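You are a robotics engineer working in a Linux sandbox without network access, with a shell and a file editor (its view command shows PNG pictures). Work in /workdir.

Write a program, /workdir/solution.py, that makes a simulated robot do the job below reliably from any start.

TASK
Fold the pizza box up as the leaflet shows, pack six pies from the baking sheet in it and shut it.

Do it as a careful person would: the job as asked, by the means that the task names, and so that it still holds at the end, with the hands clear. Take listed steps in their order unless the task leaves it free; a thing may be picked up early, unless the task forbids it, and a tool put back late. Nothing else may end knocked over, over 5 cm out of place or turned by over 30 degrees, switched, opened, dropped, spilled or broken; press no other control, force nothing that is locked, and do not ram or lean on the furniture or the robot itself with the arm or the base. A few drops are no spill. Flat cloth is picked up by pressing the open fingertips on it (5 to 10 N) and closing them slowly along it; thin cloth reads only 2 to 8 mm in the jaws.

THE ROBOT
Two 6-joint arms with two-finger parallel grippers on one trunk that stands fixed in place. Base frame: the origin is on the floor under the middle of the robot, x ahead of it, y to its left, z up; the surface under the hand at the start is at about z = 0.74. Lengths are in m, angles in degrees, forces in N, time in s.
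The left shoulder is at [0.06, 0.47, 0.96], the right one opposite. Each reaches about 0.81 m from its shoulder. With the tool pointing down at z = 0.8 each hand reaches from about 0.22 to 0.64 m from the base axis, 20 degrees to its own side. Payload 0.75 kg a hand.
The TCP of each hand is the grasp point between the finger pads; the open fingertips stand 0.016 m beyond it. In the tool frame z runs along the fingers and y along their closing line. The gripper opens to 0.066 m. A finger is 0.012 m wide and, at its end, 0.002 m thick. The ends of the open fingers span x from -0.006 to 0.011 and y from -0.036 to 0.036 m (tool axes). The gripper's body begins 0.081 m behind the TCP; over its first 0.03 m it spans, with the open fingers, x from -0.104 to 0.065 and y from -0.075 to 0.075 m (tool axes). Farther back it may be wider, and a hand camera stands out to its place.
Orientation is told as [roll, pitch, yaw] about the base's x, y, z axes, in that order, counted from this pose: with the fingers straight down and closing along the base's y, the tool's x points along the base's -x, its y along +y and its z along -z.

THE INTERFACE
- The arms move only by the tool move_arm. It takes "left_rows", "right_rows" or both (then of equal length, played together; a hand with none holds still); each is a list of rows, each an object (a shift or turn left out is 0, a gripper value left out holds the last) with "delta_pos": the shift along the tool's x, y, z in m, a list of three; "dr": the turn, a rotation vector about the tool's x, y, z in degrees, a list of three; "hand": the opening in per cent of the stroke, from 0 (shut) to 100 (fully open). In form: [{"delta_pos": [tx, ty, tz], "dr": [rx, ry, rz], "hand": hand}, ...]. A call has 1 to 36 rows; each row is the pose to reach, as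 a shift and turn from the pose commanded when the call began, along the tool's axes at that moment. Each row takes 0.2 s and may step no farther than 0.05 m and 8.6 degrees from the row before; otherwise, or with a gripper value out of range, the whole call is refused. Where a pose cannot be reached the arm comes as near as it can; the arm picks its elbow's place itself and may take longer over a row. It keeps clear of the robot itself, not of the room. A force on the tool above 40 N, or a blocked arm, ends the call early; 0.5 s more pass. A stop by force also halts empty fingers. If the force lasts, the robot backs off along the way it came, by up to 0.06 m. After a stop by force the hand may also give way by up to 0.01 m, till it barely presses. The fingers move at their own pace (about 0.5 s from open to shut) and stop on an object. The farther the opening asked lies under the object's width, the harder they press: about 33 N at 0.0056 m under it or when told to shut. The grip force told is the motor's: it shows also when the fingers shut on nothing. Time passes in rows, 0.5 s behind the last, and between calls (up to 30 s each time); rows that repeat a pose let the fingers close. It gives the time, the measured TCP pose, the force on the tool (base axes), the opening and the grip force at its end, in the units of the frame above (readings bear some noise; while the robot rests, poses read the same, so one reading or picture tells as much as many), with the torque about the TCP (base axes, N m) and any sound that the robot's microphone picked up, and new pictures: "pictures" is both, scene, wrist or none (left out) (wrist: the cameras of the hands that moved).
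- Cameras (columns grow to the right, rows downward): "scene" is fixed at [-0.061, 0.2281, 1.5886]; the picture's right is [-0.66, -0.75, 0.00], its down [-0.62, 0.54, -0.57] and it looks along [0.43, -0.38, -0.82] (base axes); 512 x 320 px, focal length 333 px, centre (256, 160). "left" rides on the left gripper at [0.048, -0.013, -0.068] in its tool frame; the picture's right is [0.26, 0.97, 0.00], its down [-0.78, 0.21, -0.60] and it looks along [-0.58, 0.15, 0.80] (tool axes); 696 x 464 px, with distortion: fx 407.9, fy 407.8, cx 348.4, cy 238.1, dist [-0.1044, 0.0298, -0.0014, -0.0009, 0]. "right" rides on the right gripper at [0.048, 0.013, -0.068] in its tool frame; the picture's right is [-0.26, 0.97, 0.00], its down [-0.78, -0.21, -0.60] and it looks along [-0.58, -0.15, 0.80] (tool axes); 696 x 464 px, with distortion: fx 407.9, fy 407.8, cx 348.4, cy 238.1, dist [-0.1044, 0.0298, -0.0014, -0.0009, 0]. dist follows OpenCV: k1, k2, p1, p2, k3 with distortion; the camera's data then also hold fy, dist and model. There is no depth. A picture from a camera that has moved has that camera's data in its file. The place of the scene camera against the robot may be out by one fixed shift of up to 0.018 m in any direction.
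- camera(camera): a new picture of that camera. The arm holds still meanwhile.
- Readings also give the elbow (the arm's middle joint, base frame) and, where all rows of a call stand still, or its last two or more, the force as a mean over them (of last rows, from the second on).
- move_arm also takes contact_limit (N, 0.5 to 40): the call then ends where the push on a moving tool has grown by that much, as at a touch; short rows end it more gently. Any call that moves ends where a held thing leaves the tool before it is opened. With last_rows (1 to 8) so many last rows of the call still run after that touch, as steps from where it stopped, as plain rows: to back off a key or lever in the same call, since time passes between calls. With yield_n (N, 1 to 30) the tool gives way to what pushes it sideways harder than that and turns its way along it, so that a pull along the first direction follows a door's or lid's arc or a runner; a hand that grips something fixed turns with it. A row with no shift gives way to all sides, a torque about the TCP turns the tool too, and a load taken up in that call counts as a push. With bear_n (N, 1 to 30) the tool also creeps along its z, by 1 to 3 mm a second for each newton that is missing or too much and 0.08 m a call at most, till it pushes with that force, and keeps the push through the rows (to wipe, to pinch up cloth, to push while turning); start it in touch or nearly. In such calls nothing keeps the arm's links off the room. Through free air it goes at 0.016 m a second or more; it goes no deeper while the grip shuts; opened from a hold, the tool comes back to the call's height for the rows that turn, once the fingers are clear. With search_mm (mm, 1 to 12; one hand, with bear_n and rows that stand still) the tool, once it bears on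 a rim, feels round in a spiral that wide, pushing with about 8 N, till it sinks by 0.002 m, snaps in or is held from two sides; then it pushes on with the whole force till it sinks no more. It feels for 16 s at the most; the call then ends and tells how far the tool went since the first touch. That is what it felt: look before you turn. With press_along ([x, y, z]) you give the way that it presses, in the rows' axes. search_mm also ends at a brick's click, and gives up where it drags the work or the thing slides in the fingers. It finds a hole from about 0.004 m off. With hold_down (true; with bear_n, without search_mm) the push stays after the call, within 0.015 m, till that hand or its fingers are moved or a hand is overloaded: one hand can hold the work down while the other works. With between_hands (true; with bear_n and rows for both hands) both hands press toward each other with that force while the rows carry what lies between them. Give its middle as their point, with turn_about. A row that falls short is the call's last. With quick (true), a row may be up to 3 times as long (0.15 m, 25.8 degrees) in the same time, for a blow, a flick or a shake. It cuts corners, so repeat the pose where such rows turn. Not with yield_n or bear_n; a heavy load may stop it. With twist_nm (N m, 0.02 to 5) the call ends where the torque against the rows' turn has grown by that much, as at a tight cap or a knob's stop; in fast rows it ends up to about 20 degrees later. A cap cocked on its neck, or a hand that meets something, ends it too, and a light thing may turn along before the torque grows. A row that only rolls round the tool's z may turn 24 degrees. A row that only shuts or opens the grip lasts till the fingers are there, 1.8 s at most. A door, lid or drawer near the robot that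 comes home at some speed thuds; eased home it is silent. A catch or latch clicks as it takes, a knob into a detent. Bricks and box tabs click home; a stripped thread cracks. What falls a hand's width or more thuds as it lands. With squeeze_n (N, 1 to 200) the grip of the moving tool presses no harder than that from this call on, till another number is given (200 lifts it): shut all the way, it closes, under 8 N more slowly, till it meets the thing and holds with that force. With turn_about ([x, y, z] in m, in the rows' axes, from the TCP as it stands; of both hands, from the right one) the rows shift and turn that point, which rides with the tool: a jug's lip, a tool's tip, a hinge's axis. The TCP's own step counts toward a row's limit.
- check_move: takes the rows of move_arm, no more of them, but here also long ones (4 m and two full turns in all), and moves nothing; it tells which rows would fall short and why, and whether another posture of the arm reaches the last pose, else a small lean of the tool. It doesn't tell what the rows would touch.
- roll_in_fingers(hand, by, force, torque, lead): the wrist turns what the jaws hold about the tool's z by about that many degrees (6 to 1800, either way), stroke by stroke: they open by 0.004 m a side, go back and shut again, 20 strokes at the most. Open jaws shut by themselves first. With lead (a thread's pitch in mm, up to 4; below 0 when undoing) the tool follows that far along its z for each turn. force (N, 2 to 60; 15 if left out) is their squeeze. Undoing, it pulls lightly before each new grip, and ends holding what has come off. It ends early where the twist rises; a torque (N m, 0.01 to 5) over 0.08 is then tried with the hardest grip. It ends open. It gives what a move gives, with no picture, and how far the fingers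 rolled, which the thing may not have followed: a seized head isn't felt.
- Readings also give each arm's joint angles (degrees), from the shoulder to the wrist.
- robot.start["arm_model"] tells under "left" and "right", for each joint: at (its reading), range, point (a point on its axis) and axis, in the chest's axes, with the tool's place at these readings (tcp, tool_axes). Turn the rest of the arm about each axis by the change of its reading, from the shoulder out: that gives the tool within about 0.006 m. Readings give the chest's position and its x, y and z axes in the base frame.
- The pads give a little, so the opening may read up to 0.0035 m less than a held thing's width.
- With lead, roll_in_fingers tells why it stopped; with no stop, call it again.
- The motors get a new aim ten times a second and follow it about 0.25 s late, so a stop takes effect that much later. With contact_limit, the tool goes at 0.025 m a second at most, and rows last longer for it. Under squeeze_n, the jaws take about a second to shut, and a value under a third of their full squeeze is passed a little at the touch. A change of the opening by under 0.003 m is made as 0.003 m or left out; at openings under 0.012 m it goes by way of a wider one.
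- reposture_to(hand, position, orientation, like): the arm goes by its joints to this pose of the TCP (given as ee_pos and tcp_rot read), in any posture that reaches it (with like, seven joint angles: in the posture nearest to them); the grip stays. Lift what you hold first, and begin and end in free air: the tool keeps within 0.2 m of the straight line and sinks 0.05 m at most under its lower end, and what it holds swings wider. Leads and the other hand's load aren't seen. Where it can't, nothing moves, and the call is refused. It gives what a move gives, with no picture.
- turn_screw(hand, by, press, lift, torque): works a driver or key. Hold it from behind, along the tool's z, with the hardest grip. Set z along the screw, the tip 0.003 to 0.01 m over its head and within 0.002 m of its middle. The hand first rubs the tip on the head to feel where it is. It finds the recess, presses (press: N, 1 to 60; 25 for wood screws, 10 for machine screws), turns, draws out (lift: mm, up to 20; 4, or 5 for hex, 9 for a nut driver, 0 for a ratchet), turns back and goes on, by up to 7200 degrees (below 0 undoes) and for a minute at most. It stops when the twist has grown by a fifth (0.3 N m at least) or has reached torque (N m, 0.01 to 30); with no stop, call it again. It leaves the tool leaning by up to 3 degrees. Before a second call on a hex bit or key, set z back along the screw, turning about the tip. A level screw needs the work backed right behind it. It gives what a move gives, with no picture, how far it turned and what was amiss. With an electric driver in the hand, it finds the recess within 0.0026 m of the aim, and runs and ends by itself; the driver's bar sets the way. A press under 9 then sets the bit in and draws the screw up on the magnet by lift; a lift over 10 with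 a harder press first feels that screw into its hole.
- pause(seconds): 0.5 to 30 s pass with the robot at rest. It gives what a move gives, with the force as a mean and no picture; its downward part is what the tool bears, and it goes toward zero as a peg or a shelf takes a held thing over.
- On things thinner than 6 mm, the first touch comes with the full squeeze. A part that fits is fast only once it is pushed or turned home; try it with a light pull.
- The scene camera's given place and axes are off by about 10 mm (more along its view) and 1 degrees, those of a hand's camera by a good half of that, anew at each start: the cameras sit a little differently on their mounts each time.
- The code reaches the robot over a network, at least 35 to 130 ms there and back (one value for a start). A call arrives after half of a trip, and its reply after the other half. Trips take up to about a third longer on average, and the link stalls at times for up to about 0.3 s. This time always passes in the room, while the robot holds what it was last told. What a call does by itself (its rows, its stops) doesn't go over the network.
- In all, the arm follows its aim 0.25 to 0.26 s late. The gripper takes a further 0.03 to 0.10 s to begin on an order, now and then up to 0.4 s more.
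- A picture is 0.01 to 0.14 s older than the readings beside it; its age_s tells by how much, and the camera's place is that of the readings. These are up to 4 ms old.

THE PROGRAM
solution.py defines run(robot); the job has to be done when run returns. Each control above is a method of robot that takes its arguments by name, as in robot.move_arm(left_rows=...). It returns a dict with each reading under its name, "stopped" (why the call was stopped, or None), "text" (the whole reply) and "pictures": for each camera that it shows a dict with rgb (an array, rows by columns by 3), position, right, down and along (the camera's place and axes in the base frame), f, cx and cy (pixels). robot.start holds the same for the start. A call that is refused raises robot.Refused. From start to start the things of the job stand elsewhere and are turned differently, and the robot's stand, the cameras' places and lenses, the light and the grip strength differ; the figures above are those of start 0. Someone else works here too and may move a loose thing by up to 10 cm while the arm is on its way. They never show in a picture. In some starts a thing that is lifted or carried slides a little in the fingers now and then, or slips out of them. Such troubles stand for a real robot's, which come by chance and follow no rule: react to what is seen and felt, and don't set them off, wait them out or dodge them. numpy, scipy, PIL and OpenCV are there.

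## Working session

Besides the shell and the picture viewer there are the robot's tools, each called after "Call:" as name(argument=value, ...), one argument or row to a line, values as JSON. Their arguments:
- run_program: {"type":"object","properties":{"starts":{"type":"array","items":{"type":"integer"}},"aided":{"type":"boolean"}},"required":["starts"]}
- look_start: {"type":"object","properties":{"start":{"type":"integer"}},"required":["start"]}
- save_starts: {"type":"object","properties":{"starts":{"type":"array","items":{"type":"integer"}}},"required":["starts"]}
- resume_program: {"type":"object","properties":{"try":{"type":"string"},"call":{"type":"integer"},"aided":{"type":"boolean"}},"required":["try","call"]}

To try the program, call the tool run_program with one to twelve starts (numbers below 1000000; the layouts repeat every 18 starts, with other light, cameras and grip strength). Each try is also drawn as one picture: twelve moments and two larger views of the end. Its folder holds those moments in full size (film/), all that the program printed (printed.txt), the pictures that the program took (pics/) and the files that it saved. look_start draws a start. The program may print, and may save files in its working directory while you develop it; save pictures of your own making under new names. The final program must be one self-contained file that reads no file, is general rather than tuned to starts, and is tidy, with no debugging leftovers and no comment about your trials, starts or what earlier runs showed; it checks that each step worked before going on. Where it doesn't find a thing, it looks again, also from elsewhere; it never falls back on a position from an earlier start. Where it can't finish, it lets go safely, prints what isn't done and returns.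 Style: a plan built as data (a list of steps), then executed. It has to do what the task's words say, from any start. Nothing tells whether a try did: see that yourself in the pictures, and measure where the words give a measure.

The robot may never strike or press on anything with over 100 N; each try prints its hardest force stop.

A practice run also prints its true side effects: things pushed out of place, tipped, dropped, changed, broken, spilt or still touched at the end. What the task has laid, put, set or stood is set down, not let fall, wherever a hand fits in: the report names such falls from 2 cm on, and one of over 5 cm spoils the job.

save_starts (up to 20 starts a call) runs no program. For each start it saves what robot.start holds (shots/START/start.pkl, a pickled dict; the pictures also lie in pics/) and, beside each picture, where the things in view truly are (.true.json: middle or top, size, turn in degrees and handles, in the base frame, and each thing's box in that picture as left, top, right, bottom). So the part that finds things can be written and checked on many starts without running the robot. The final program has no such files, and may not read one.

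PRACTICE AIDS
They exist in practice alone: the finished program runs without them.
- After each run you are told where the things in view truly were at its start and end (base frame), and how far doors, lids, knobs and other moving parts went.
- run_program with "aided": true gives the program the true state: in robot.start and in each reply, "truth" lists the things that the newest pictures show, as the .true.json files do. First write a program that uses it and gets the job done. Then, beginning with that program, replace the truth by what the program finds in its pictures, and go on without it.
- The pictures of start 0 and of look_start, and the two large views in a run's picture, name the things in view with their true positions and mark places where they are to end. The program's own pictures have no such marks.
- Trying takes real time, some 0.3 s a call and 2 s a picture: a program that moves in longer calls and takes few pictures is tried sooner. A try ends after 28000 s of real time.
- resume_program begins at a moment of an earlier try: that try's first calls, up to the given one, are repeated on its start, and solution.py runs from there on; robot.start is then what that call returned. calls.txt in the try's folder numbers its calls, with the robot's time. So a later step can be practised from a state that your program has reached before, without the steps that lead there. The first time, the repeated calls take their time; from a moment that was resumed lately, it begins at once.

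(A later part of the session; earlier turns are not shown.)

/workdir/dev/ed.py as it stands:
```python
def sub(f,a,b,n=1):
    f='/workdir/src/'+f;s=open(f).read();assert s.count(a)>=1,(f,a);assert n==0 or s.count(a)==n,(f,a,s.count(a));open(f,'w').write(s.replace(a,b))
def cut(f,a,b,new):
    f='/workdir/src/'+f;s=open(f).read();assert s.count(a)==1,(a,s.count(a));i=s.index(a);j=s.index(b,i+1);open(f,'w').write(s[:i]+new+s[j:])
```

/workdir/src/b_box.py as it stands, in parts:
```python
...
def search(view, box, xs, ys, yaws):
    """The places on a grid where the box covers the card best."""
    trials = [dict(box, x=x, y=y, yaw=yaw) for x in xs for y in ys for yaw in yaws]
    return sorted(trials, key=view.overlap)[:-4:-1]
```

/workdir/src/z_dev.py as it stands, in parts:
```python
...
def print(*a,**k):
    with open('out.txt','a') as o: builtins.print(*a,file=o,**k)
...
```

Call:
run_program(
  starts=[36,37,39,41,43,45,46,48,49,52],
  aided=true,
)

```text
start 36: the program ran to its end; ended at 1432 s after 775 calls; force stops 7, the hardest at 45 N; side effects: none; picture: runs/078_start36/film.png
truly, at the start (base frame, m): pizza box middle [0.368, -0.277, 0.741], turned 178.0 degrees; pie middle [0.316, 0.184, 0.755], turned -74.0 degrees; pizza box inside top [0.368, -0.279, 0.743], turned 178.0 degrees; pie middle [0.413, 0.118, 0.755], turned 138.0 degrees; pie middle [0.479, 0.215, 0.755], turned -148.0 degrees; pie middle [0.331, 0.102, 0.755], turned 175.0 degrees; pie middle [0.494, 0.134, 0.755], turned 101.0 degrees; pie middle [0.397, 0.2, 0.755], turned -111.0 degrees; baking sheet middle [0.405, 0.159, 0.744], turned 101.0 degrees; pizza box front wall middle [0.373, -0.145, 0.741], turned to -0.0 degrees (shut 90.0, open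 0.0); pizza box wall top middle [0.374, -0.116, 0.741], turned to -0.0 degrees (shut 90.0, open 0.0); pizza box inner wall middle [0.375, -0.088, 0.741], turned to 0.0 degrees (shut 90.0, open 0.0); pizza box left front ear middle [0.5, -0.149, 0.741], turned to -0.0 degrees (shut 90.0, open 0.0); pizza box right front ear middle [0.246, -0.14, 0.741], turned to -0.0 degrees (shut 90.0, open 0.0); pizza box left side middle [0.495, -0.281, 0.741], turned to 0.0 degrees (shut 90.0, open 0.0); pizza box right side middle [0.241, -0.273, 0.741], turned to 0.0 degrees (shut 90.0, open 0.0)
truly, at the end (base frame, m): pizza box middle [0.421, -0.319, 0.742], turned -178.0 degrees; pie middle [0.316, 0.184, 0.755], turned -74.0 degrees; pizza box inside top [0.421, -0.321, 0.743], turned -178.0 degrees; pie middle [0.413, 0.118, 0.755], turned 138.0 degrees; pie middle [0.479, 0.215, 0.755], turned -148.0 degrees; pie middle [0.331, 0.102, 0.755], turned 175.0 degrees; pie middle [0.494, 0.134, 0.755], turned 101.0 degrees; pie middle [0.397, 0.2, 0.755], turned -111.0 degrees; pizza box right lid wing middle [0.314, -0.586, 0.751], turned to 26.4 degrees (shut 90.0, open 0.0); pizza box lid middle [0.429, -0.578, 0.741], turned to 0.0 degrees (shut 90.0, open 0.0); pizza box lid flap middle [0.433, -0.701, 0.742], turned to 0.1 degrees (shut 90.0, open 0.0); pizza box right back ear middle [0.301, -0.455, 0.753], turned to 0.2 degrees (shut 90.0, open 0.0); pizza box back wall middle [0.425, -0.452, 0.742], turned to -0.0 degrees (shut 90.0, open 0.0); pizza box left lid wing middle [0.541, -0.578, 0.755], turned to 42.1 degrees (shut 90.0, open 0.0); baking sheet middle [0.405, 0.159, 0.744], turned 101.0 degrees; pizza box left back ear middle [0.542, -0.442, 0.768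], turned to -36.2 degrees (shut 90.0, open 0.0)
truly, parts that move: pizza box front wall turns from 90 (shut) to 0 (open) degrees: -0 at the start, -0 to 0.5 on the way, 0 at the end; pizza box wall top turns from 90 (shut) to 0 (open) degrees: -0 at the start, -0.1 to -0 on the way, -0 at the end; pizza box inner wall turns from 90 (shut) to 0 (open) degrees: 0 at the start, -0.1 to 0 on the way, 0 at the end; pizza box left front ear turns from 90 (shut) to 0 (open) degrees: -0 at the start, -66.6 to 0.3 on the way, -35.7 at the end; pizza box right front ear turns from 90 (shut) to 0 (open) degrees: -0 at the start, -0 to 0.6 on the way, 0.3 at the end; pizza box left side turns from 90 (shut) to 0 (open) degrees: 0 at the start, 0 to 157.1 on the way, 92.8 at the end; pizza box right side turns from 90 (shut) to 0 (open) degrees: 0 at the start, 0 to 51.7 on the way, 27 at the end; pizza box back wall turns from 90 (shut) to 0 (open) degrees: -0 at the start, -0.2 to 0.3 on the way, -0 at the end

start 37: the program ran to its end; ended at 233 s after 136 calls; force stops 0; side effects: none; picture: runs/078_start37/film.png
truly, at the start (base frame, m): pizza box middle [0.398, -0.317, 0.741], turned 166.0 degrees; pie middle [0.398, 0.188, 0.755], turned 155.0 degrees; pizza box inside top [0.397, -0.318, 0.743], turned 166.0 degrees; pie middle [0.252, 0.074, 0.755], turned -20.0 degrees; pie middle [0.288, 0.149, 0.755], turned -57.0 degrees; pie middle [0.323, 0.224, 0.755], turned -94.0 degrees; pie middle [0.362, 0.113, 0.755], turned -168.0 degrees; pie middle [0.327, 0.038, 0.755], turned -131.0 degrees; baking sheet middle [0.325, 0.131, 0.744], turned 155.0 degrees; pizza box right front ear middle [0.306, -0.158, 0.741], turned to -0.0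 degrees (shut 90.0, open 0.0); pizza box wall top middle [0.436, -0.16, 0.741], turned to -0.0 degrees (shut 90.0, open 0.0); pizza box inner wall middle [0.443, -0.133, 0.741], turned to 0.0 degrees (shut 90.0, open 0.0); pizza box front wall middle [0.429, -0.188, 0.741], turned to -0.0 degrees (shut 90.0, open 0.0); pizza box right side middle [0.274, -0.287, 0.741], turned to 0.0 degrees (shut 90.0, open 0.0); pizza box left front ear middle [0.553, -0.218, 0.741], turned to -0.0 degrees (shut 90.0, open 0.0); pizza box right back ear middle [0.243, -0.415, 0.741], turned to 0.0 degrees (shut 90.0, open 0.0)
truly, at the end (base frame, m): pizza box middle [0.368, -0.312, 0.742], turned 168.0 degrees; pie middle [0.398, 0.188, 0.755], turned 155.0 degrees; pizza box inside top [0.367, -0.314, 0.743], turned 168.0 degrees; pie middle [0.252, 0.074, 0.755], turned -20.0 degrees; pie middle [0.288, 0.149, 0.755], turned -57.0 degrees; pie middle [0.323, 0.224, 0.755], turned -94.0 degrees; pie middle [0.362, 0.113, 0.755], turned -168.0 degrees; pie middle [0.327, 0.038, 0.755], turned -131.0 degrees; pizza box back wall middle [0.339, -0.442, 0.741], turned to -0.0 degrees (shut 90.0, open 0.0); pizza box right side middle [0.243, -0.285, 0.742], turned to 0.0 degrees (shut 90.0, open 0.0); pizza box right back ear middle [0.215, -0.414, 0.742], turned to 0.1 degrees (shut 90.0, open 0.0); pizza box left side middle [0.492, -0.34, 0.742], turned to 0.0 degrees (shut 90.0, open 0.0); pizza box left back ear middle [0.463, -0.468, 0.742], turned to 0.0 degrees (shut 90.0, open 0.0); pizza box front wall middle [0.396, -0.183, 0.742], turned to 0.0 degrees (shut 90.0, open 0.0); pizza box lid middle [0.312, -0.566, 0.741], turned to 0.0 degrees (shut 90.0, open 0.0);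 pizza box right front ear middle [0.272, -0.156, 0.742], turned to 0.0 degrees (shut 90.0, open 0.0)
truly, parts that move: pizza box right front ear turns from 90 (shut) to 0 (open) degrees: -0 at the start, -0 to -0 on the way, 0 at the end; pizza box wall top turns from 90 (shut) to 0 (open) degrees: -0 at the start, -0 to -0 on the way, -0 at the end; pizza box inner wall turns from 90 (shut) to 0 (open) degrees: 0 at the start, 0 to 0 on the way, 0 at the end; pizza box front wall turns from 90 (shut) to 0 (open) degrees: -0 at the start, -0 to 0.1 on the way, 0 at the end; pizza box right side turns from 90 (shut) to 0 (open) degrees: 0 at the start, 0 to 0 on the way, 0 at the end; pizza box left front ear turns from 90 (shut) to 0 (open) degrees: -0 at the start, -0 to -0 on the way, 0 at the end; pizza box right back ear turns from 90 (shut) to 0 (open) degrees: 0 at the start, 0 to 0.1 on the way, 0.1 at the end; pizza box back wall turns from 90 (shut) to 0 (open) degrees: -0 at the start, -0 to -0 on the way, -0 at the end
TROUBLE the box does not move to its place 136

start 39: the program ran to its end; ended at 239 s after 142 calls; force stops 0; side effects: none; picture: runs/078_start39/film.png
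truly, at the start (base frame, m): pizza box middle [0.329, -0.242, 0.741], turned -172.0 degrees; pie middle [0.443, 0.124, 0.755], turned 124.0 degrees; pizza box inside top [0.329, -0.244, 0.743], turned -172.0 degrees; pie middle [0.374, 0.078, 0.755], turned 161.0 degrees; pie middle [0.328, 0.147, 0.755], turned -88.0 degrees; pie middle [0.259, 0.101, 0.755], turned -51.0 degrees; pie middle [0.305, 0.032, 0.755], turned -162.0 degrees; pie middle [0.397, 0.193, 0.755], turned -125.0 degrees; baking sheet middle [0.351, 0.113, 0.744], turned 124.0 degrees; pizza box front wall middle [0.31, -0.112, 0.741], turned to -0.0 degrees (shut 90.0, open 0.0); pizza box wall top middle [0.306, -0.083, 0.741], turned to -0.0 degrees (shut 90.0, open 0.0); pizza box inner wall middle [0.302, -0.055, 0.741], turned to 0.0 degrees (shut 90.0, open 0.0); pizza box left front ear middle [0.436, -0.093, 0.741], turned to -0.0 degrees (shut 90.0, open 0.0); pizza box left side middle [0.455, -0.224, 0.741], turned to 0.0 degrees (shut 90.0, open 0.0); pizza box back wall middle [0.348, -0.373, 0.741], turned to -0.0 degrees (shut 90.0, open 0.0); pizza box left back ear middle [0.474, -0.354, 0.741], turned to 0.0 degrees (shut 90.0, open 0.0)
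truly, at the end (base frame, m): pizza box middle [0.354, -0.296, 0.742], turned -173.0 degrees; pie middle [0.443, 0.124, 0.755], turned 124.0 degrees; pizza box inside top [0.354, -0.297, 0.743], turned -173.0 degrees; pie middle [0.374, 0.078, 0.755], turned 161.0 degrees; pie middle [0.328, 0.147, 0.755], turned -88.0 degrees; pie middle [0.259, 0.101, 0.755], turned -51.0 degrees; pie middle [0.305, 0.032, 0.755], turned -162.0 degrees; pie middle [0.397, 0.193, 0.755], turned -125.0 degrees; pizza box back wall middle [0.369, -0.427, 0.741], turned to -0.0 degrees (shut 90.0, open 0.0); pizza box right side middle [0.227, -0.311, 0.742], turned to 0.0 degrees (shut 90.0, open 0.0); pizza box right back ear middle [0.243, -0.442, 0.742], turned to 0.0 degrees (shut 90.0, open 0.0); pizza box left side middle [0.48, -0.281, 0.742], turned to 0.0 degrees (shut 90.0, open 0.0); pizza box left back ear middle [0.495, -0.411, 0.742], turned to 0.0 degrees (shut 90.0, open 0.0); pizza box front wall middle [0.338, -0.164, 0.742], turned to 0.0 degrees (shut 90.0, open 0.0); pizza box lid middle [0.384, -0.553, 0.741], turned to 0.0 degrees (shut 90.0, open 0.0); pizza box right front ear middle [0.212, -0.179, 0.742], turned to 0.0 degrees (shut 90.0, open 0.0)
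truly, parts that move: pizza box front wall turns from 90 (shut) to 0 (open) degrees: -0 at the start, -0 to -0 on the way, 0 at the end; pizza box wall top turns from 90 (shut) to 0 (open) degrees: -0 at the start, -0 to -0 on the way, -0 at the end; pizza box inner wall turns from 90 (shut) to 0 (open) degrees: 0 at the start, 0 to 0 on the way, -0 at the end; pizza box left front ear turns from 90 (shut) to 0 (open) degrees: -0 at the start, -0 to -0 on the way, 0 at the end; pizza box left side turns from 90 (shut) to 0 (open) degrees: 0 at the start, 0 to 0 on the way, 0 at the end; pizza box back wall turns from 90 (shut) to 0 (open) degrees: -0 at the start, -0 to -0 on the way, -0 at the end; pizza box left back ear turns from 90 (shut) to 0 (open) degrees: 0 at the start, 0 to 0 on the way, 0 at the end; pizza box right back ear turns from 90 (shut) to 0 (open) degrees: 0 at the start, 0 to 0 on the way, 0 at the end
TROUBLE the box does not move to its place 142

start 41: the program ran to its end; ended at 351 s after 184 calls; force stops 0; side effects: none; picture: runs/078_start41/film.png
truly, at the start (base frame, m): pizza box middle [0.393, -0.109, 0.741], turned -163.0 degrees; pie middle [0.472, 0.185, 0.755], turned 154.0 degrees; pizza box inside top [0.393, -0.111, 0.743], turned -163.0 degrees; pie middle [0.486, 0.267, 0.755], turned -95.0 degrees; pie middle [0.636, 0.157, 0.755], turned 80.0 degrees; pie middle [0.65, 0.239, 0.755], turned -169.0 degrees; pie middle [0.554, 0.171, 0.755], turned 117.0 degrees; pie middle [0.568, 0.253, 0.755], turned -132.0 degrees; pizza box right front ear middle [0.232, -0.021, 0.741], turned to -0.0 degrees (shut 90.0, open 0.0); pizza box right side middle [0.272, -0.147, 0.741], turned to 0.0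 degrees (shut 90.0, open 0.0); pizza box front wall middle [0.353, 0.017, 0.741], turned to -0.0 degrees (shut 90.0, open 0.0); pizza box wall top middle [0.344, 0.045, 0.741], turned to -0.0 degrees (shut 90.0, open 0.0); pizza box inner wall middle [0.336, 0.072, 0.741], turned to 0.0 degrees (shut 90.0, open 0.0); baking sheet middle [0.561, 0.212, 0.744], turned 80.0 degrees; pizza box right back ear middle [0.311, -0.273, 0.741], turned to 0.0 degrees (shut 90.0, open 0.0); pizza box left front ear middle [0.474, 0.055, 0.741], turned to -0.0 degrees (shut 90.0, open 0.0)
truly, at the end (base frame, m): pizza box middle [0.339, -0.306, 0.742], turned -163.0 degrees; pie middle [0.472, 0.185, 0.755], turned 154.0 degrees; pizza box inside top [0.339, -0.308, 0.743], turned -163.0 degrees; pie middle [0.486, 0.267, 0.755], turned -95.0 degrees; pie middle [0.636, 0.157, 0.755], turned 80.0 degrees; pie middle [0.65, 0.239, 0.755], turned -169.0 degrees; pie middle [0.554, 0.171, 0.755], turned 117.0 degrees; pie middle [0.568, 0.253, 0.755], turned -132.0 degrees; pizza box back wall middle [0.377, -0.433, 0.741], turned to -0.0 degrees (shut 90.0, open 0.0); pizza box right side middle [0.217, -0.343, 0.742], turned to 0.0 degrees (shut 90.0, open 0.0); pizza box right back ear middle [0.255, -0.469, 0.742], turned to 0.0 degrees (shut 90.0, open 0.0); pizza box left side middle [0.461, -0.269, 0.742], turned to 0.0 degrees (shut 90.0, open 0.0); pizza box left back ear middle [0.498, -0.395, 0.742], turned to 0.0 degrees (shut 90.0, open 0.0); pizza box front wall middle [0.301, -0.179, 0.742], turned to 0.0 degrees (shut 90.0, open 0.0); pizza box lid middle [0.414, -0.554, 0.741], turned to 0.0 degrees (shut 90.0, open 0.0); pizza box wall top middle [0.292, -0.152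, 0.742], turned to 0.0 degrees (shut 90.0, open 0.0)
truly, parts that move: pizza box right front ear turns from 90 (shut) to 0 (open) degrees: -0 at the start, -0 to -0 on the way, 0 at the end; pizza box right side turns from 90 (shut) to 0 (open) degrees: 0 at the start, 0 to 0 on the way, 0 at the end; pizza box front wall turns from 90 (shut) to 0 (open) degrees: -0 at the start, -0 to -0 on the way, 0 at the end; pizza box wall top turns from 90 (shut) to 0 (open) degrees: -0 at the start, -0 to -0 on the way, 0 at the end; pizza box inner wall turns from 90 (shut) to 0 (open) degrees: 0 at the start, 0 to 0 on the way, 0 at the end; pizza box right back ear turns from 90 (shut) to 0 (open) degrees: 0 at the start, 0 to 0 on the way, 0 at the end; pizza box left front ear turns from 90 (shut) to 0 (open) degrees: -0 at the start, -0 to -0 on the way, 0 at the end; pizza box right lid wing turns from 90 (shut) to 0 (open) degrees: 0 at the start, 0 to 0 on the way, 0 at the end
TROUBLE the box does not move to its place 184

start 43: the program ran to its end; ended at 245 s after 142 calls; force stops 0; side effects: none; picture: runs/078_start43/film.png
truly, at the start (base frame, m): pizza box middle [0.467, -0.282, 0.741], turned 166.0 degrees; pie middle [0.421, 0.079, 0.755], turned -76.0 degrees; pizza box inside top [0.467, -0.283, 0.743], turned 166.0 degrees; pie middle [0.501, 0.1, 0.755], turned -39.0 degrees; pie middle [0.602, 0.04, 0.755], turned 109.0 degrees; pie middle [0.441, -0.001, 0.755], turned 35.0 degrees; pie middle [0.582, 0.12, 0.755], turned -2.0 degrees; pie middle [0.522, 0.019, 0.755], turned 72.0 degrees; pizza box right side middle [0.344, -0.251, 0.741], turned to 0.0 degrees (shut 90.0, open 0.0); pizza box right front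 ear middle [0.377, -0.122, 0.741], turned to -0.0 degrees (shut 90.0, open 0.0); pizza box front wall middle [0.5, -0.153, 0.741], turned to -0.0 degrees (shut 90.0, open 0.0); pizza box wall top middle [0.507, -0.125, 0.741], turned to -0.0 degrees (shut 90.0, open 0.0); pizza box inner wall middle [0.514, -0.098, 0.741], turned to 0.0 degrees (shut 90.0, open 0.0); pizza box right back ear middle [0.312, -0.378, 0.741], turned to 0.0 degrees (shut 90.0, open 0.0); pizza box back wall middle [0.435, -0.41, 0.741], turned to -0.0 degrees (shut 90.0, open 0.0); pizza box left side middle [0.591, -0.313, 0.741], turned to 0.0 degrees (shut 90.0, open 0.0)
truly, at the end (base frame, m): pizza box middle [0.379, -0.3, 0.742], turned 168.0 degrees; pie middle [0.421, 0.079, 0.755], turned -76.0 degrees; pizza box inside top [0.379, -0.302, 0.743], turned 168.0 degrees; pie middle [0.501, 0.1, 0.755], turned -39.0 degrees; pie middle [0.602, 0.04, 0.755], turned 109.0 degrees; pie middle [0.441, -0.001, 0.755], turned 35.0 degrees; pie middle [0.582, 0.12, 0.755], turned -2.0 degrees; pie middle [0.522, 0.019, 0.755], turned 72.0 degrees; pizza box back wall middle [0.352, -0.429, 0.741], turned to -0.0 degrees (shut 90.0, open 0.0); pizza box right side middle [0.255, -0.274, 0.742], turned to 0.0 degrees (shut 90.0, open 0.0); pizza box right back ear middle [0.228, -0.402, 0.742], turned to 0.1 degrees (shut 90.0, open 0.0); pizza box left side middle [0.504, -0.327, 0.742], turned to 0.0 degrees (shut 90.0, open 0.0); pizza box left back ear middle [0.476, -0.455, 0.742], turned to 0.0 degrees (shut 90.0, open 0.0); pizza box front wall middle [0.407, -0.171, 0.742], turned to 0.0 degrees (shut 90.0, open 0.0); pizza box lid middle [0.325, -0.554, 0.741], turned to 0.0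 degrees (shut 90.0, open 0.0); pizza box right front ear middle [0.283, -0.144, 0.742], turned to 0.0 degrees (shut 90.0, open 0.0)
truly, parts that move: pizza box right side turns from 90 (shut) to 0 (open) degrees: 0 at the start, 0 to 0 on the way, 0 at the end; pizza box right front ear turns from 90 (shut) to 0 (open) degrees: -0 at the start, -0 to -0 on the way, 0 at the end; pizza box front wall turns from 90 (shut) to 0 (open) degrees: -0 at the start, -0 to 0.2 on the way, 0 at the end; pizza box wall top turns from 90 (shut) to 0 (open) degrees: -0 at the start, -0 to -0 on the way, 0 at the end; pizza box inner wall turns from 90 (shut) to 0 (open) degrees: 0 at the start, 0 to 0 on the way, 0 at the end; pizza box right back ear turns from 90 (shut) to 0 (open) degrees: 0 at the start, 0 to 0.1 on the way, 0.1 at the end; pizza box back wall turns from 90 (shut) to 0 (open) degrees: -0 at the start, -0 to -0 on the way, -0 at the end; pizza box left side turns from 90 (shut) to 0 (open) degrees: 0 at the start, 0 to 0 on the way, 0 at the end
TROUBLE the box does not move to its place 142

start 45: the program ran to its end; ended at 350 s after 184 calls; force stops 0; side effects: none; picture: runs/078_start45/film.png
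truly, at the start (base frame, m): pizza box middle [0.303, -0.294, 0.741], turned -169.0 degrees; pie middle [0.3, 0.109, 0.755], turned -171.0 degrees; pizza box inside top [0.303, -0.295, 0.743], turned -169.0 degrees; pie middle [0.265, 0.184, 0.755], turned -60.0 degrees; pie middle [0.34, 0.22, 0.755], turned -97.0 degrees; pie middle [0.375, 0.144, 0.755], turned 152.0 degrees; pie middle [0.415, 0.255, 0.755], turned -134.0 degrees; pie middle [0.451, 0.18, 0.755], turned 115.0 degrees; baking sheet middle [0.358, 0.182, 0.744], turned 115.0 degrees; pizza box inner wall middle [0.267, -0.107, 0.741], turned to 0.0 degrees (shut 90.0, open 0.0); pizza box wall top middle [0.273, -0.135, 0.741], turned to -0.0 degrees (shut 90.0, open 0.0); pizza box front wall middle [0.278, -0.164, 0.741], turned to -0.0 degrees (shut 90.0, open 0.0); pizza box left front ear middle [0.403, -0.14, 0.741], turned to -0.0 degrees (shut 90.0, open 0.0); pizza box left side middle [0.428, -0.27, 0.741], turned to 0.0 degrees (shut 90.0, open 0.0); pizza box right side middle [0.178, -0.317, 0.741], turned to 0.0 degrees (shut 90.0, open 0.0)
truly, at the end (base frame, m): pizza box middle [0.341, -0.299, 0.742], turned -166.0 degrees; pie middle [0.3, 0.109, 0.755], turned -171.0 degrees; pizza box inside top [0.342, -0.3, 0.743], turned -166.0 degrees; pie middle [0.265, 0.184, 0.755], turned -60.0 degrees; pie middle [0.34, 0.22, 0.755], turned -97.0 degrees; pie middle [0.375, 0.144, 0.755], turned 152.0 degrees; pie middle [0.415, 0.255, 0.755], turned -134.0 degrees; pie middle [0.451, 0.18, 0.755], turned 115.0 degrees; pizza box back wall middle [0.373, -0.427, 0.741], turned to -0.0 degrees (shut 90.0, open 0.0); pizza box right side middle [0.218, -0.329, 0.742], turned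 to 0.0 degrees (shut 90.0, open 0.0); pizza box right back ear middle [0.25, -0.457, 0.742], turned to 0.0 degrees (shut 90.0, open 0.0); pizza box left side middle [0.465, -0.268, 0.742], turned to 0.0 degrees (shut 90.0, open 0.0); pizza box left back ear middle [0.496, -0.396, 0.742], turned to 0.0 degrees (shut 90.0, open 0.0); pizza box front wall middle [0.309, -0.17, 0.742], turned to 0.0 degrees (shut 90.0, open 0.0); pizza box lid middle [0.404, -0.55, 0.741], turned to 0.0 degrees (shut 90.0, open 0.0); pizza box right front ear middle [0.186, -0.201, 0.742], turned to 0.0 degrees (shut 90.0, open 0.0)
truly, parts that move: pizza box inner wall turns from 90 (shut) to 0 (open) degrees: 0 at the start, 0 to 0 on the way, -0 at the end; pizza box wall top turns from 90 (shut) to 0 (open) degrees: -0 at the start, -0 to -0 on the way, 0 at the end; pizza box front wall turns from 90 (shut) to 0 (open) degrees: -0 at the start, -0 to -0 on the way, 0 at the end; pizza box left front ear turns from 90 (shut) to 0 (open) degrees: -0 at the start, -0 to -0 on the way, 0 at the end; pizza box left side turns from 90 (shut) to 0 (open) degrees: 0 at the start, 0 to 0 on the way, 0 at the end; pizza box right side turns from 90 (shut) to 0 (open) degrees: 0 at the start, 0 to 0 on the way, 0 at the end; pizza box back wall turns from 90 (shut) to 0 (open) degrees: -0 at the start, -0 to -0 on the way, -0 at the end; pizza box left back ear turns from 90 (shut) to 0 (open) degrees: 0 at the start, 0 to 0 on the way, 0 at the end
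TROUBLE the box does not move to its place 184

start 46: the program ran to its end; ended at 230 s after 136 calls; force stops 0; side effects: none; picture: runs/078_start46/film.png
truly, at the start (base frame, m): pizza box middle [0.314, -0.386, 0.741], turned 177.0 degrees; pie middle [0.453, 0.122, 0.755], turned -16.0 degrees; pizza box inside top [0.314, -0.388, 0.743], turned 177.0 degrees; pie middle [0.371, 0.038, 0.755], turned 58.0 degrees; pie middle [0.287, 0.121, 0.755], turned -90.0 degrees; pie middle [0.454, 0.039, 0.755], turned 95.0 degrees; pie middle [0.37, 0.121, 0.755], turned -53.0 degrees; pie middle [0.288, 0.038, 0.755], turned 21.0 degrees; baking sheet middle [0.371, 0.08, 0.744], turned -90.0 degrees; pizza box left side middle [0.441, -0.393, 0.741], turned to 0.0 degrees (shut 90.0, open 0.0); pizza box left front ear middle [0.447, -0.26, 0.741], turned to -0.0 degrees (shut 90.0, open 0.0); pizza box front wall middle [0.32, -0.254, 0.741], turned to -0.0 degrees (shut 90.0, open 0.0); pizza box left back ear middle [0.434, -0.524, 0.741], turned to 0.0 degrees (shut 90.0, open 0.0); pizza box wall top middle [0.322, -0.225, 0.741], turned to -0.0 degrees (shut 90.0, open 0.0); box leaflet middle [0.721, -0.406, 0.873], turned -103.0 degrees; pizza box back wall middle [0.307, -0.518, 0.741], turned to -0.0 degrees (shut 90.0, open 0.0)
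truly, at the end (base frame, m): pizza box middle [0.352, -0.302, 0.742], turned -173.0 degrees; pie middle [0.453, 0.122, 0.755], turned -16.0 degrees; pizza box inside top [0.352, -0.304, 0.743], turned -173.0 degrees; pie middle [0.371, 0.038, 0.755], turned 58.0 degrees; pie middle [0.287, 0.121, 0.755], turned -90.0 degrees; pie middle [0.454, 0.039, 0.755], turned 95.0 degrees; pie middle [0.37, 0.121, 0.755], turned -53.0 degrees; pie middle [0.288, 0.038, 0.755], turned 21.0 degrees; pizza box back wall middle [0.367, -0.433, 0.741], turned to -0.0 degrees (shut 90.0, open 0.0); pizza box right side middle [0.226, -0.317, 0.742], turned to 0.0 degrees (shut 90.0, open 0.0); pizza box right back ear middle [0.241, -0.448, 0.742], turned to 0.0 degrees (shut 90.0, open 0.0); pizza box left side middle [0.478, -0.287, 0.742], turned to 0.0 degrees (shut 90.0, open 0.0); pizza box left back ear middle [0.494, -0.418, 0.742], turned to 0.0 degrees (shut 90.0, open 0.0); pizza box front wall middle [0.337, -0.17, 0.742], turned to 0.0 degrees (shut 90.0, open 0.0); pizza box lid middle [0.382, -0.559, 0.741], turned to 0.0 degrees (shut 90.0, open 0.0); pizza box right front ear middle [0.21, -0.185, 0.742], turned to 0.0 degrees (shut 90.0, open 0.0)
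truly, parts that move: pizza box left side turns from 90 (shut) to 0 (open) degrees: 0 at the start, 0 to 0 on the way, 0 at the end; pizza box left front ear turns from 90 (shut) to 0 (open) degrees: -0 at the start, -0 to -0 on the way, 0 at the end; pizza box front wall turns from 90 (shut) to 0 (open) degrees: -0 at the start, -0 to -0 on the way, 0 at the end; pizza box left back ear turns from 90 (shut) to 0 (open) degrees: 0 at the start, 0 to 0.1 on the way, 0 at the end; pizza box wall top turns from 90 (shut) to 0 (open) degrees: -0 at the start, -0 to -0 on the way, 0 at the end; pizza box back wall turns from 90 (shut) to 0 (open) degrees: -0 at the start, -0 to -0 on the way, -0 at the end; pizza box inner wall turns from 90 (shut) to 0 (open) degrees: 0 at the start, 0 to 0 on the way, 0 at the end; pizza box right front ear turns from 90 (shut) to 0 (open) degrees: -0 at the start, -0 to -0 on the way, 0 at the end
TROUBLE the box does not move to its place 136

start 48: the program ran to its end; ended at 251 s after 142 calls; force stops 0; side effects: none; picture: runs/078_start48/film.png
truly, at the start (base frame, m): pizza box middle [0.405, -0.238, 0.741], turned 160.0 degrees; pie middle [0.459, 0.137, 0.755], turned 134.0 degrees; pizza box inside top [0.404, -0.239, 0.743], turned 160.0 degrees; pie middle [0.342, 0.149, 0.755], turned -14.0 degrees; pie middle [0.33, 0.032, 0.755], turned 60.0 degrees; pie middle [0.277, 0.097, 0.755], turned -51.0 degrees; pie middle [0.394, 0.085, 0.755], turned 97.0 degrees; pie middle [0.406, 0.201, 0.755], turned 23.0 degrees; baking sheet middle [0.368, 0.117, 0.744], turned -51.0 degrees; pizza box right side middle [0.285, -0.194, 0.741], turned to 0.0 degrees (shut 90.0, open 0.0); pizza box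 right front ear middle [0.331, -0.07, 0.741], turned to -0.0 degrees (shut 90.0, open 0.0); pizza box front wall middle [0.45, -0.114, 0.741], turned to -0.0 degrees (shut 90.0, open 0.0); pizza box right back ear middle [0.24, -0.318, 0.741], turned to 0.0 degrees (shut 90.0, open 0.0); pizza box wall top middle [0.46, -0.087, 0.741], turned to -0.0 degrees (shut 90.0, open 0.0); pizza box inner wall middle [0.47, -0.06, 0.741], turned to 0.0 degrees (shut 90.0, open 0.0); pizza box back wall middle [0.359, -0.362, 0.741], turned to -0.0 degrees (shut 90.0, open 0.0)
truly, at the end (base frame, m): pizza box middle [0.384, -0.304, 0.742], turned 161.0 degrees; pie middle [0.459, 0.137, 0.755], turned 134.0 degrees; pizza box inside top [0.383, -0.306, 0.743], turned 161.0 degrees; pie middle [0.342, 0.149, 0.755], turned -14.0 degrees; pie middle [0.33, 0.032, 0.755], turned 60.0 degrees; pie middle [0.277, 0.097, 0.755], turned -51.0 degrees; pie middle [0.394, 0.085, 0.755], turned 97.0 degrees; pie middle [0.406, 0.201, 0.755], turned 23.0 degrees; pizza box back wall middle [0.341, -0.429, 0.741], turned to -0.0 degrees (shut 90.0, open 0.0); pizza box right back ear middle [0.221, -0.388, 0.742], turned to 0.0 degrees (shut 90.0, open 0.0); pizza box right side middle [0.264, -0.263, 0.742], turned to 0.0 degrees (shut 90.0, open 0.0); pizza box left back ear middle [0.461, -0.47, 0.742], turned to 0.0 degrees (shut 90.0, open 0.0); pizza box left side middle [0.504, -0.345, 0.742], turned to 0.0 degrees (shut 90.0, open 0.0); pizza box lid middle [0.3, -0.549, 0.741], turned to 0.0 degrees (shut 90.0, open 0.0); pizza box front wall middle [0.427, -0.179, 0.742], turned to 0.0 degrees (shut 90.0, open 0.0); pizza box right lid wing middle [0.188, -0.515, 0.742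], turned to 0.0 degrees (shut 90.0, open 0.0)
truly, parts that move: pizza box right side turns from 90 (shut) to 0 (open) degrees: 0 at the start, 0 to 0 on the way, 0 at the end; pizza box right front ear turns from 90 (shut) to 0 (open) degrees: -0 at the start, -0 to -0 on the way, 0 at the end; pizza box front wall turns from 90 (shut) to 0 (open) degrees: -0 at the start, -0 to 0.1 on the way, 0 at the end; pizza box right back ear turns from 90 (shut) to 0 (open) degrees: 0 at the start, 0 to 0 on the way, 0 at the end; pizza box wall top turns from 90 (shut) to 0 (open) degrees: -0 at the start, -0 to -0 on the way, -0 at the end; pizza box inner wall turns from 90 (shut) to 0 (open) degrees: 0 at the start, 0 to 0 on the way, -0 at the end; pizza box back wall turns from 90 (shut) to 0 (open) degrees: -0 at the start, -0 to -0 on the way, -0 at the end; pizza box lid turns from 90 (shut) to 0 (open) degrees: 0 at the start, 0 to 0 on the way, 0 at the end
TROUBLE the box does not move to its place 142

start 49: the program ran to its end; ended at 801 s after 414 calls; force stops 3, the hardest at 43 N; side effects: none; picture: runs/078_start49/film.png
truly, at the start (base frame, m): pizza box middle [0.348, -0.313, 0.741], turned -178.0 degrees; pie middle [0.236, 0.046, 0.755], turned -86.0 degrees; pizza box inside top [0.348, -0.314, 0.743], turned -178.0 degrees; pie middle [0.401, 0.057, 0.755], turned -12.0 degrees; pie middle [0.324, -0.031, 0.755], turned 62.0 degrees; pie middle [0.242, -0.037, 0.755], turned 25.0 degrees; pie middle [0.319, 0.051, 0.755], turned -49.0 degrees; pie middle [0.407, -0.026, 0.755], turned 99.0 degrees; baking sheet middle [0.322, 0.01, 0.744], turned -86.0 degrees; pizza box inner wall middle [0.342, -0.123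, 0.741], turned to 0.0 degrees (shut 90.0, open 0.0); pizza box wall top middle [0.343, -0.152, 0.741], turned to -0.0 degrees (shut 90.0, open 0.0); pizza box front wall middle [0.344, -0.18, 0.741], turned to -0.0 degrees (shut 90.0, open 0.0); pizza box left side middle [0.475, -0.309, 0.741], turned to 0.0 degrees (shut 90.0, open 0.0); pizza box left front ear middle [0.471, -0.176, 0.741], turned to -0.0 degrees (shut 90.0, open 0.0); pizza box back wall middle [0.352, -0.445, 0.741], turned to -0.0 degrees (shut 90.0, open 0.0); pizza box right front ear middle [0.217, -0.184, 0.741], turned to -0.0 degrees (shut 90.0, open 0.0)
truly, at the end (base frame, m): pizza box middle [0.43, -0.32, 0.742], turned -178.0 degrees; pie middle [0.236, 0.046, 0.755], turned -86.0 degrees; pizza box inside top [0.43, -0.322, 0.743], turned -178.0 degrees; pie middle [0.401, 0.057, 0.755], turned -12.0 degrees; pie middle [0.324, -0.031, 0.755], turned 62.0 degrees; pie middle [0.242, -0.037, 0.755], turned 25.0 degrees; pie middle [0.319, 0.051, 0.755], turned -49.0 degrees; pie middle [0.407, -0.026, 0.755], turned 99.0 degrees; pizza box right lid wing middle [0.326, -0.586, 0.755], turned to 43.1 degrees (shut 90.0, open 0.0); pizza box lid middle [0.438, -0.579, 0.741], turned to 0.0 degrees (shut 90.0, open 0.0); pizza box lid flap middle [0.442, -0.702, 0.742], turned to 0.1 degrees (shut 90.0, open 0.0); pizza box right back ear middle [0.312, -0.456, 0.756], turned to 0.3 degrees (shut 90.0, open 0.0); pizza box back wall middle [0.434, -0.452, 0.742], turned to -0.0 degrees (shut 90.0, open 0.0); pizza box left lid wing middle [0.553, -0.579, 0.751], turned to 28.9 degrees (shut 90.0, open 0.0); pizza box left back ear middle [0.547, -0.446, 0.767], turned to -24.1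 degrees (shut 90.0, open 0.0); pizza box right side middle [0.308, -0.324, 0.756], turned to 35.7 degrees (shut 90.0, open 0.0)
truly, parts that move: pizza box inner wall turns from 90 (shut) to 0 (open) degrees: 0 at the start, 0 to 0 on the way, -0 at the end; pizza box wall top turns from 90 (shut) to 0 (open) degrees: -0 at the start, -0.1 to -0 on the way, -0 at the end; pizza box front wall turns from 90 (shut) to 0 (open) degrees: -0 at the start, -0 to 0.1 on the way, 0 at the end; pizza box left side turns from 90 (shut) to 0 (open) degrees: 0 at the start, 0 to 151.8 on the way, 89.9 at the end; pizza box left front ear turns from 90 (shut) to 0 (open) degrees: -0 at the start, -48.6 to 3.2 on the way, -5.2 at the end; pizza box back wall turns from 90 (shut) to 0 (open) degrees: -0 at the start, -0.1 to 0.2 on the way, -0 at the end; pizza box right front ear turns from 90 (shut) to 0 (open) degrees: -0 at the start, -0 to -0 on the way, 0 at the end; pizza box right side turns from 90 (shut) to 0 (open) degrees: 0 at the start, 0 to 65.9 on the way, 35.7 at the end

start 52: the program ran to its end; ended at 321 s after 172 calls; force stops 0; side effects: none; picture: runs/078_start52/film.png
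truly, at the start (base frame, m): pizza box middle [0.287, -0.304, 0.741], turned -165.0 degrees; pie middle [0.432, 0.062, 0.755], turned -150.0 degrees; pizza box inside top [0.288, -0.305, 0.743], turned -165.0 degrees; pie middle [0.359, 0.154, 0.755], turned -76.0 degrees; pie middle [0.349, 0.072, 0.755], turned -39.0 degrees; pie middle [0.339, -0.01, 0.755], turned -2.0 degrees; pie middle [0.422, -0.02, 0.755], turned -113.0 degrees; pie middle [0.442, 0.144, 0.755], turned 173.0 degrees; pizza box left front ear middle [0.376, -0.143, 0.741], turned to -0.0 degrees (shut 90.0, open 0.0); pizza box left side middle [0.41, -0.271, 0.741], turned to 0.0 degrees (shut 90.0, open 0.0); baking sheet middle [0.39, 0.067, 0.744], turned 173.0 degrees; pizza box front wall middle [0.254, -0.176, 0.741], turned to -0.0 degrees (shut 90.0, open 0.0); pizza box wall top middle [0.246, -0.148, 0.741], turned to -0.0 degrees (shut 90.0, open 0.0); pizza box inner wall middle [0.239, -0.12, 0.741], turned to 0.0 degrees (shut 90.0, open 0.0); pizza box left back ear middle [0.444, -0.398, 0.741], turned to 0.0 degrees (shut 90.0, open 0.0); box leaflet middle [0.628, -0.339, 0.873], turned -83.0 degrees
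truly, at the end (base frame, m): pizza box middle [0.346, -0.299, 0.742], turned -168.0 degrees; pie middle [0.432, 0.062, 0.755], turned -150.0 degrees; pizza box inside top [0.346, -0.301, 0.743], turned -168.0 degrees; pie middle [0.359, 0.154, 0.755], turned -76.0 degrees; pie middle [0.349, 0.072, 0.755], turned -39.0 degrees; pie middle [0.339, -0.01, 0.755], turned -2.0 degrees; pie middle [0.422, -0.02, 0.755], turned -113.0 degrees; pie middle [0.442, 0.144, 0.755], turned 173.0 degrees; pizza box back wall middle [0.375, -0.428, 0.742], turned to -0.0 degrees (shut 90.0, open 0.0); pizza box right side middle [0.222, -0.326, 0.742], turned to 0.0 degrees (shut 90.0, open 0.0); pizza box right back ear middle [0.251, -0.455, 0.742], turned to 0.0 degrees (shut 90.0, open 0.0); pizza box left side middle [0.47, -0.272, 0.742], turned to 0.0 degrees (shut 90.0, open 0.0); pizza box left back ear middle [0.499, -0.4, 0.742], turned to 0.0 degrees (shut 90.0, open 0.0); pizza box front wall middle [0.318, -0.17, 0.742], turned to 0.0 degrees (shut 90.0, open 0.0); pizza box lid middle [0.402, -0.552, 0.741], turned to 0.0 degrees (shut 90.0, open 0.0); pizza box wall top middle [0.311, -0.142, 0.742], turned to -0.0 degrees (shut 90.0, open 0.0)
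truly, parts that move: pizza box left front ear turns from 90 (shut) to 0 (open) degrees: -0 at the start, -0 to -0 on the way, 0 at the end; pizza box left side turns from 90 (shut) to 0 (open) degrees: 0 at the start, 0 to 0 on the way, 0 at the end; pizza box front wall turns from 90 (shut) to 0 (open) degrees: -0 at the start, -0 to -0 on the way, 0 at the end; pizza box wall top turns from 90 (shut) to 0 (open) degrees: -0 at the start, -0 to -0 on the way, -0 at the end; pizza box inner wall turns from 90 (shut) to 0 (open) degrees: 0 at the start, 0 to 0 on the way, -0 at the end; pizza box left back ear turns from 90 (shut) to 0 (open) degrees: 0 at the start, 0 to 0 on the way, 0 at the end; pizza box back wall turns from 90 (shut) to 0 (open) degrees: -0 at the start, -0 to -0 on the way, -0 at the end; pizza box right back ear turns from 90 (shut) to 0 (open) degrees: 0 at the start, 0 to 0.1 on the way, 0 at the end
TROUBLE the box does not move to its place 172
```

```bash
cd /workdir; cat > dev/var.py <<'E'
# outcome of each pry variant: var.py NNN...
import re,sys,glob,collections
R=collections.defaultdict(list)
for n in sys.argv[1:]:
  for f in sorted(glob.glob(f'/workdir/runs/{n}_start*/out.txt')):
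    v=None;line=''
    for l in open(f):
        if l.startswith('== raise_flap'): name=re.match(r'== raise_flap (.*?) \d',l)[1];line+=' | '+name+':'
        m=re.match(r'   variant (.*) from (-?\d+)',l)
        if m: v=(m[1],int(m[2]))
        if l.startswith('   roll') and v:
            a=float(re.search(r' a(-?[\d.]+)',l)[1]);le=int(re.search(r' l(-?\d+)',l)[1]);ok=a>40
            R[v[0]].append((ok,le,v[1],name));line+=f" [{v[0]}]{a:.0f}"+('' if ok else f'(l{le})');v=None
    if line: print(f.split('/')[3][4:],line)
for k,r in sorted(R.items()): print(k,'ok',sum(x[0] for x in r),'of',len(r),'| from flat',sum(x[0] for x in r if x[2]<6),'of',sum(x[2]<6 for x in r),'| mean lean of failures %.0f'%(sum(x[1] for x in r if not x[0])/max(1,sum(not x[0] for x in r))))
E
python3 dev/var.py 078; grep -v '^   #\|variant' runs/078_start36/out.txt | cut -c1-120 | sed -n '3,75p'
```

```text
start36  | far side: [6 2.0]1(l0) [2 2.0]0(l8) [2 0.8]1(l1) [6 0.8]1(l1) [6 2.0]0(l11) [2 2.0]0(l8) [2 0.8]0(l11) [6 0.8]1(l15) [6 2.0]2(l11) [2 2.0]1(l10) [2 0.8]2(l14) [6 0.8]50 | near side: [6 2.0]1(l2) [2 2.0]0(l9) [2 0.8]0(l8) [6 0.8]0(l4) [6 2.0]0(l4) [2 2.0]0(l9) [2 0.8]2(l12) [6 0.8]3(l15) [6 2.0]3(l15) [2 2.0]7(l27) [2 0.8]52 | far wing: [6 0.8]13(l32) [6 2.0]74 | near wing: [2 2.0]3(l16) [2 0.8]54
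start49  | far side: [2 2.0]0(l9) [2 0.8]1(l15) [6 0.8]52 | near side: [6 2.0]0(l7) [2 2.0]0(l5) [2 0.8]6(l21) [6 0.8]15(l40) [6 2.0]66 | far wing: [2 2.0]0(l11) [2 0.8]52 | near wing: [6 0.8]10(l25) [6 2.0]76
2 0.8 ok 3 of 10 | from flat 2 of 9 | mean lean of failures 12
2 2.0 ok 0 of 10 | from flat 0 of 9 | mean lean of failures 11
6 0.8 ok 2 of 9 | from flat 2 of 8 | mean lean of failures 19
6 2.0 ok 3 of 10 | from flat 1 of 8 | mean lean of failures 7
== move_box (368, -300, -2) (60, 45, 10) @ 29 20:58
 look13 sh0.72 ov1.00 at 370,-273,-2 err[ 1.5  3.6 -0.5  0.3]
   slide in -159,4.2 out -93,2.8 l-1 F1,9,16 w66 g0 d-4,-21,-0 a0.0 
 look14 sh0.74 ov1.00 at 367,-295,-2 err[ 0.9  2.8 -0.2  0. ]
== raise_flap far side 87 153 @ 41 20:59
 look15 sh0.61 ov0.98 at 367,-295,-2 err[1.  3.5 0.9 0. ] far side=0/0.0
   close in -12,2.9 out 52,0.4 l-2 F9,5,19 w64 g8 d-2,-3,-0 a0.0 
   roll in -9,3.1 out 53,3.4 l0 F-3,-2,0 w61 g0 d-9,-5,-0 a1.1  the force on the tool passed 
 look16 sh0.59 ov0.98 at 359,-295,-2 err[0.8 4.8 0.4 0.3] far side=0/1.1
   close in -8,2.8 out 51,1.3 l-1 F9,4,18 w59 g7 d-1,-5,-0 a1.1 
   roll in -4,3.0 out 39,9.4 l8 F8,3,28 w44 g0 d-6,-6,-0 a0.0 
 look17 sh0.57 ov0.98 at 354,-296,-1 err[ 1.5  4.5  0.1 -0.3] far side=0/0.0
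   close in -11,2.7 out 51,0.3 l-2 F11,4,19 w63 g7 d-2,-5,0 a-0.0 
   roll in -7,3.1 out 54,3.9 l1 F-4,-2,-0 w62 g0 d-8,-7,0 a1.0  the force on the tool passed 
 look18 sh0.60 ov0.98 at 347,-298,-1 err[ 0.5  4.7 -0.8  0.2] far side=0/1.0
   close in -12,2.8 out 51,0.3 l-2 F11,5,21 w63 g5 d-2,-5,-0 a0.9 
   roll in -7,2.6 out 37,3.5 l1 F3,2,31 w44 g0 d-10,-7,-0 a1.0 
 look19 sh0.60 ov0.98 at 340,-299,-1 err[ 0.8  4.7 -0.3  0.1] far side=0/1.0
   close in -12,2.9 out 51,0.8 l-2 F10,6,19 w63 g7 d-2,-5,-0 a1.3 
   roll in -4,3.1 out 39,11.1 l11 F10,4,24 w44 g0 d-17,-7,-0 a0.0 
 look20 sh0.56 ov0.98 at 323,-301,-1 err[ 0.9  5.  -0.8 -0.3] far side=1/0.0
   close in -12,2.8 out 51,0.3 l-2 F11,6,22 w63 g6 d-1,-5,0 a-0.0 
   roll in -7,2.8 out 36,8.6 l8 F5,1,30 w44 g0 d-13,-8,0 a0.0 
 look21 sh0.59 ov0.98 at 314,-303,-2 err[ 1.2  4.7 -1.1  0.5] far side=0/0.0
   close in -13,2.7 out 51,0.3 l-2 F9,5,21 w64 g6 d-2,-5,-0 a0.1 
   roll in -8,3.1 out 34,11.0 l11 F4,2,29 w43 g0 d-9,-7,-0 a0.1 
 look22 sh0.60 ov0.97 at 307,-306,-2 err[ 1.1  4.5 -0.3  0.3] far side=0/0.1
 look23 sh0.67 ov1.00 at 308,-307,-1 err[ 1.5  3.4 -1.1  0.6]
   slide in -152,2.8 out -86,2.8 l-0 F-11,-3,17 w66 g0 d54,9,-1 a0.1 
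 look24 sh0.68 ov1.00 at 364,-295,-1 err[ 1.7  3.3 -1.4  0.7]
 look25 sh0.57 ov0.98 at 363,-293,-2 err[ 0.6  4.7 -0.5  0.3] far side=0/0.1
   close in -12,2.8 out 50,0.2 l-2 F8,3,22 w62 g7 d-1,-5,-0 a0.0 
   roll in -9,3.2 out 33,13.9 l15 F8,4,23 w43 g0 d-7,-6,-0 a0.6 
 look26 sh0.55 ov0.98 at 359,-294,-1 err[ 1.3  4.7 -0.7 -0.2] far side=0/0.6
   close in -10,2.8 out 52,0.9 l-2 F7,3,21 w62 g6 d-1,-5,0 a0.7 
   roll in -5,3.1 out 36,11.0 l11 F9,4,25 w42 g0 d-10,-7,0 a1.5 
 look27 sh0.60 ov0.98 at 352,-296,-1 err[ 0.9  5.  -0.9 -0.1] far side=0/1.5
   close in -12,2.8 out 51,0.3 l-2 F11,5,20 w63 g6 d-1,-5,0 a1.5 
   roll in -4,2.9 out 37,10.5 l10 F3,-0,30 w42 g0 d-17,-8,0 a1.4 
 look28 sh0.59 ov0.98 at 338,-299,-1 err[ 1.2  4.8 -1.   0.2] far side=3/1.4
   close in -11,2.8 out 50,0.7 l-2 F11,5,21 w62 g6 d-1,-5,-0 a1.6 
   roll in -4,3.1 out 36,13.4 l14 F8,4,28 w42 g0 d-10,-6,-1 a1.6 
 look29 sh0.55 ov0.98 at 331,-300,-2 err[ 0.8  4.3 -0.9  0.5] far side=0/1.6
   close in -12,2.9 out 51,0.4 l-2 F12,5,21 w63 g5 d-2,-4,-0 a1.5 
   roll in 1,4.4 out 33,39.8 l48 F7,1,30 w48 g9 d-16,-7,-0 a50.2 
 look30 sh0.57 ov0.97 at 312,-305,-1 err[ 1.2  4.4 -0.5 -0.4] far side=27/24.5
   close in -13,3.0 out 42,0.7 l-2 F8,4,20 w55 g6 d-1,-4,0 a29.2 
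   roll in -11,3.8 out 14,30.8 l47 F-2,0,28 w37 g0 d-3,-5,0 a97.7 
 look31 sh0.62 ov0.95 at 311,-306,-1 err[ 1.2  4.5  0.7 -0.1] far side=57/56.7
   press in -30,3.1 out 36,5.6 l2 F1,-0,17 w66 g0 d-1,-4,0 a56.7 
   lean in -30,3.9 out -2,29.5 l42 F-4,1,25 w38 g0 d-1,-4,0 a111.3 
   over in -29,3.7 out -10,20.1 l42 F1,3,22 w25 g0 d-1,-4,0 a125.5 
   over in -19,4.3 out -9,13.6 l42 F1,-0,18 w14 g2 d-3,-5,0 a132.0 
   over in -17,4.5 out -9,11.9 l42 F4,0,19 w11 g6 d-3,-5,0 a135.0 
   over in -11,4.5 out -6,9.4 l43 F4,1,14 w7 g6 d-4,-5,0 a134.4 
   back in -10,3.0 out 33,10.5 l10 F-1,-5,24 w44 g0 d-4,-5,0 a78.6 
 look32 sh0.66 ov0.97 at 304,-305,0 err[ 1.   3.9 -0.2  0. ] far side=79/78.6
 look33 sh0.71 ov0.99 at 305,-306,0 err[ 1.7  3.1 -0.6  0.3]
   take in -3,29.0 out -1,29.2 l4 F6,2,-4 w2 g33 d1,-2,1 t1 a93.3 
 look34 sh0.73 ov1.00 at 366,-303,-1 err[ 1.6  3.4 -1.4  0.7]
 look35 sh0.60 ov0.97 at 365,-302,-1 err[ 1.3  4.3 -0.4  0.5] far side=79/78.6
   press in -53,3.0 out 13,4.8 l2 F2,0,21 w66 g0 d-1,-4,-1 a78.6 
   lean in -53,3.8 out -11,40.7 l41 F-4,-1,27 w56 g0 d-1,-4,-1 a112.1 
   over in -52,3.8 out -20,31.1 l41 F3,3,23 w42 g0 d-1,-4,-1 a127.0 
   over in -35,4.0 out -14,22.0 l41 F3,1,14 w28 g0 d-12,-8,1 a127.9 
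   over in -33,4.2 out -16,18.5 l41 F2,-0,20 w22 g3 d-12,-8,1 a136.6 
   back in -33,3.1 out 29,11.9 l8 F-2,-5,24 w62 g0 d-13,-8,1 a80.6 
 look36 sh0.60 ov0.97 at 352,-305,0 err[ 1.   3.8 -1.3 -0.6] far side=81/80.6
   press in -51,2.9 out 14,5.1 l2 F2,1,18 w66 g0 d-1,-4,1 a80.6 
   lean in -53,3.7 out -10,41.8 l42 F-4,-0,28 w57 g0 d-1,-4,-0 a110.3 
   over in -51,3.8 out -19,32.0 l41 F2,3,25 w43 g0 d-1,-5,-0 a125.2 
   over in -46,4.3 out -24,23.4 l41 F3,0,15 w29 g4 d-2,-5,1 a141.0 
   over in -42,5.4 out -25,20.8 l42 F4,-0,20 w23 g7 d-2,-5,1 a144.6 
```

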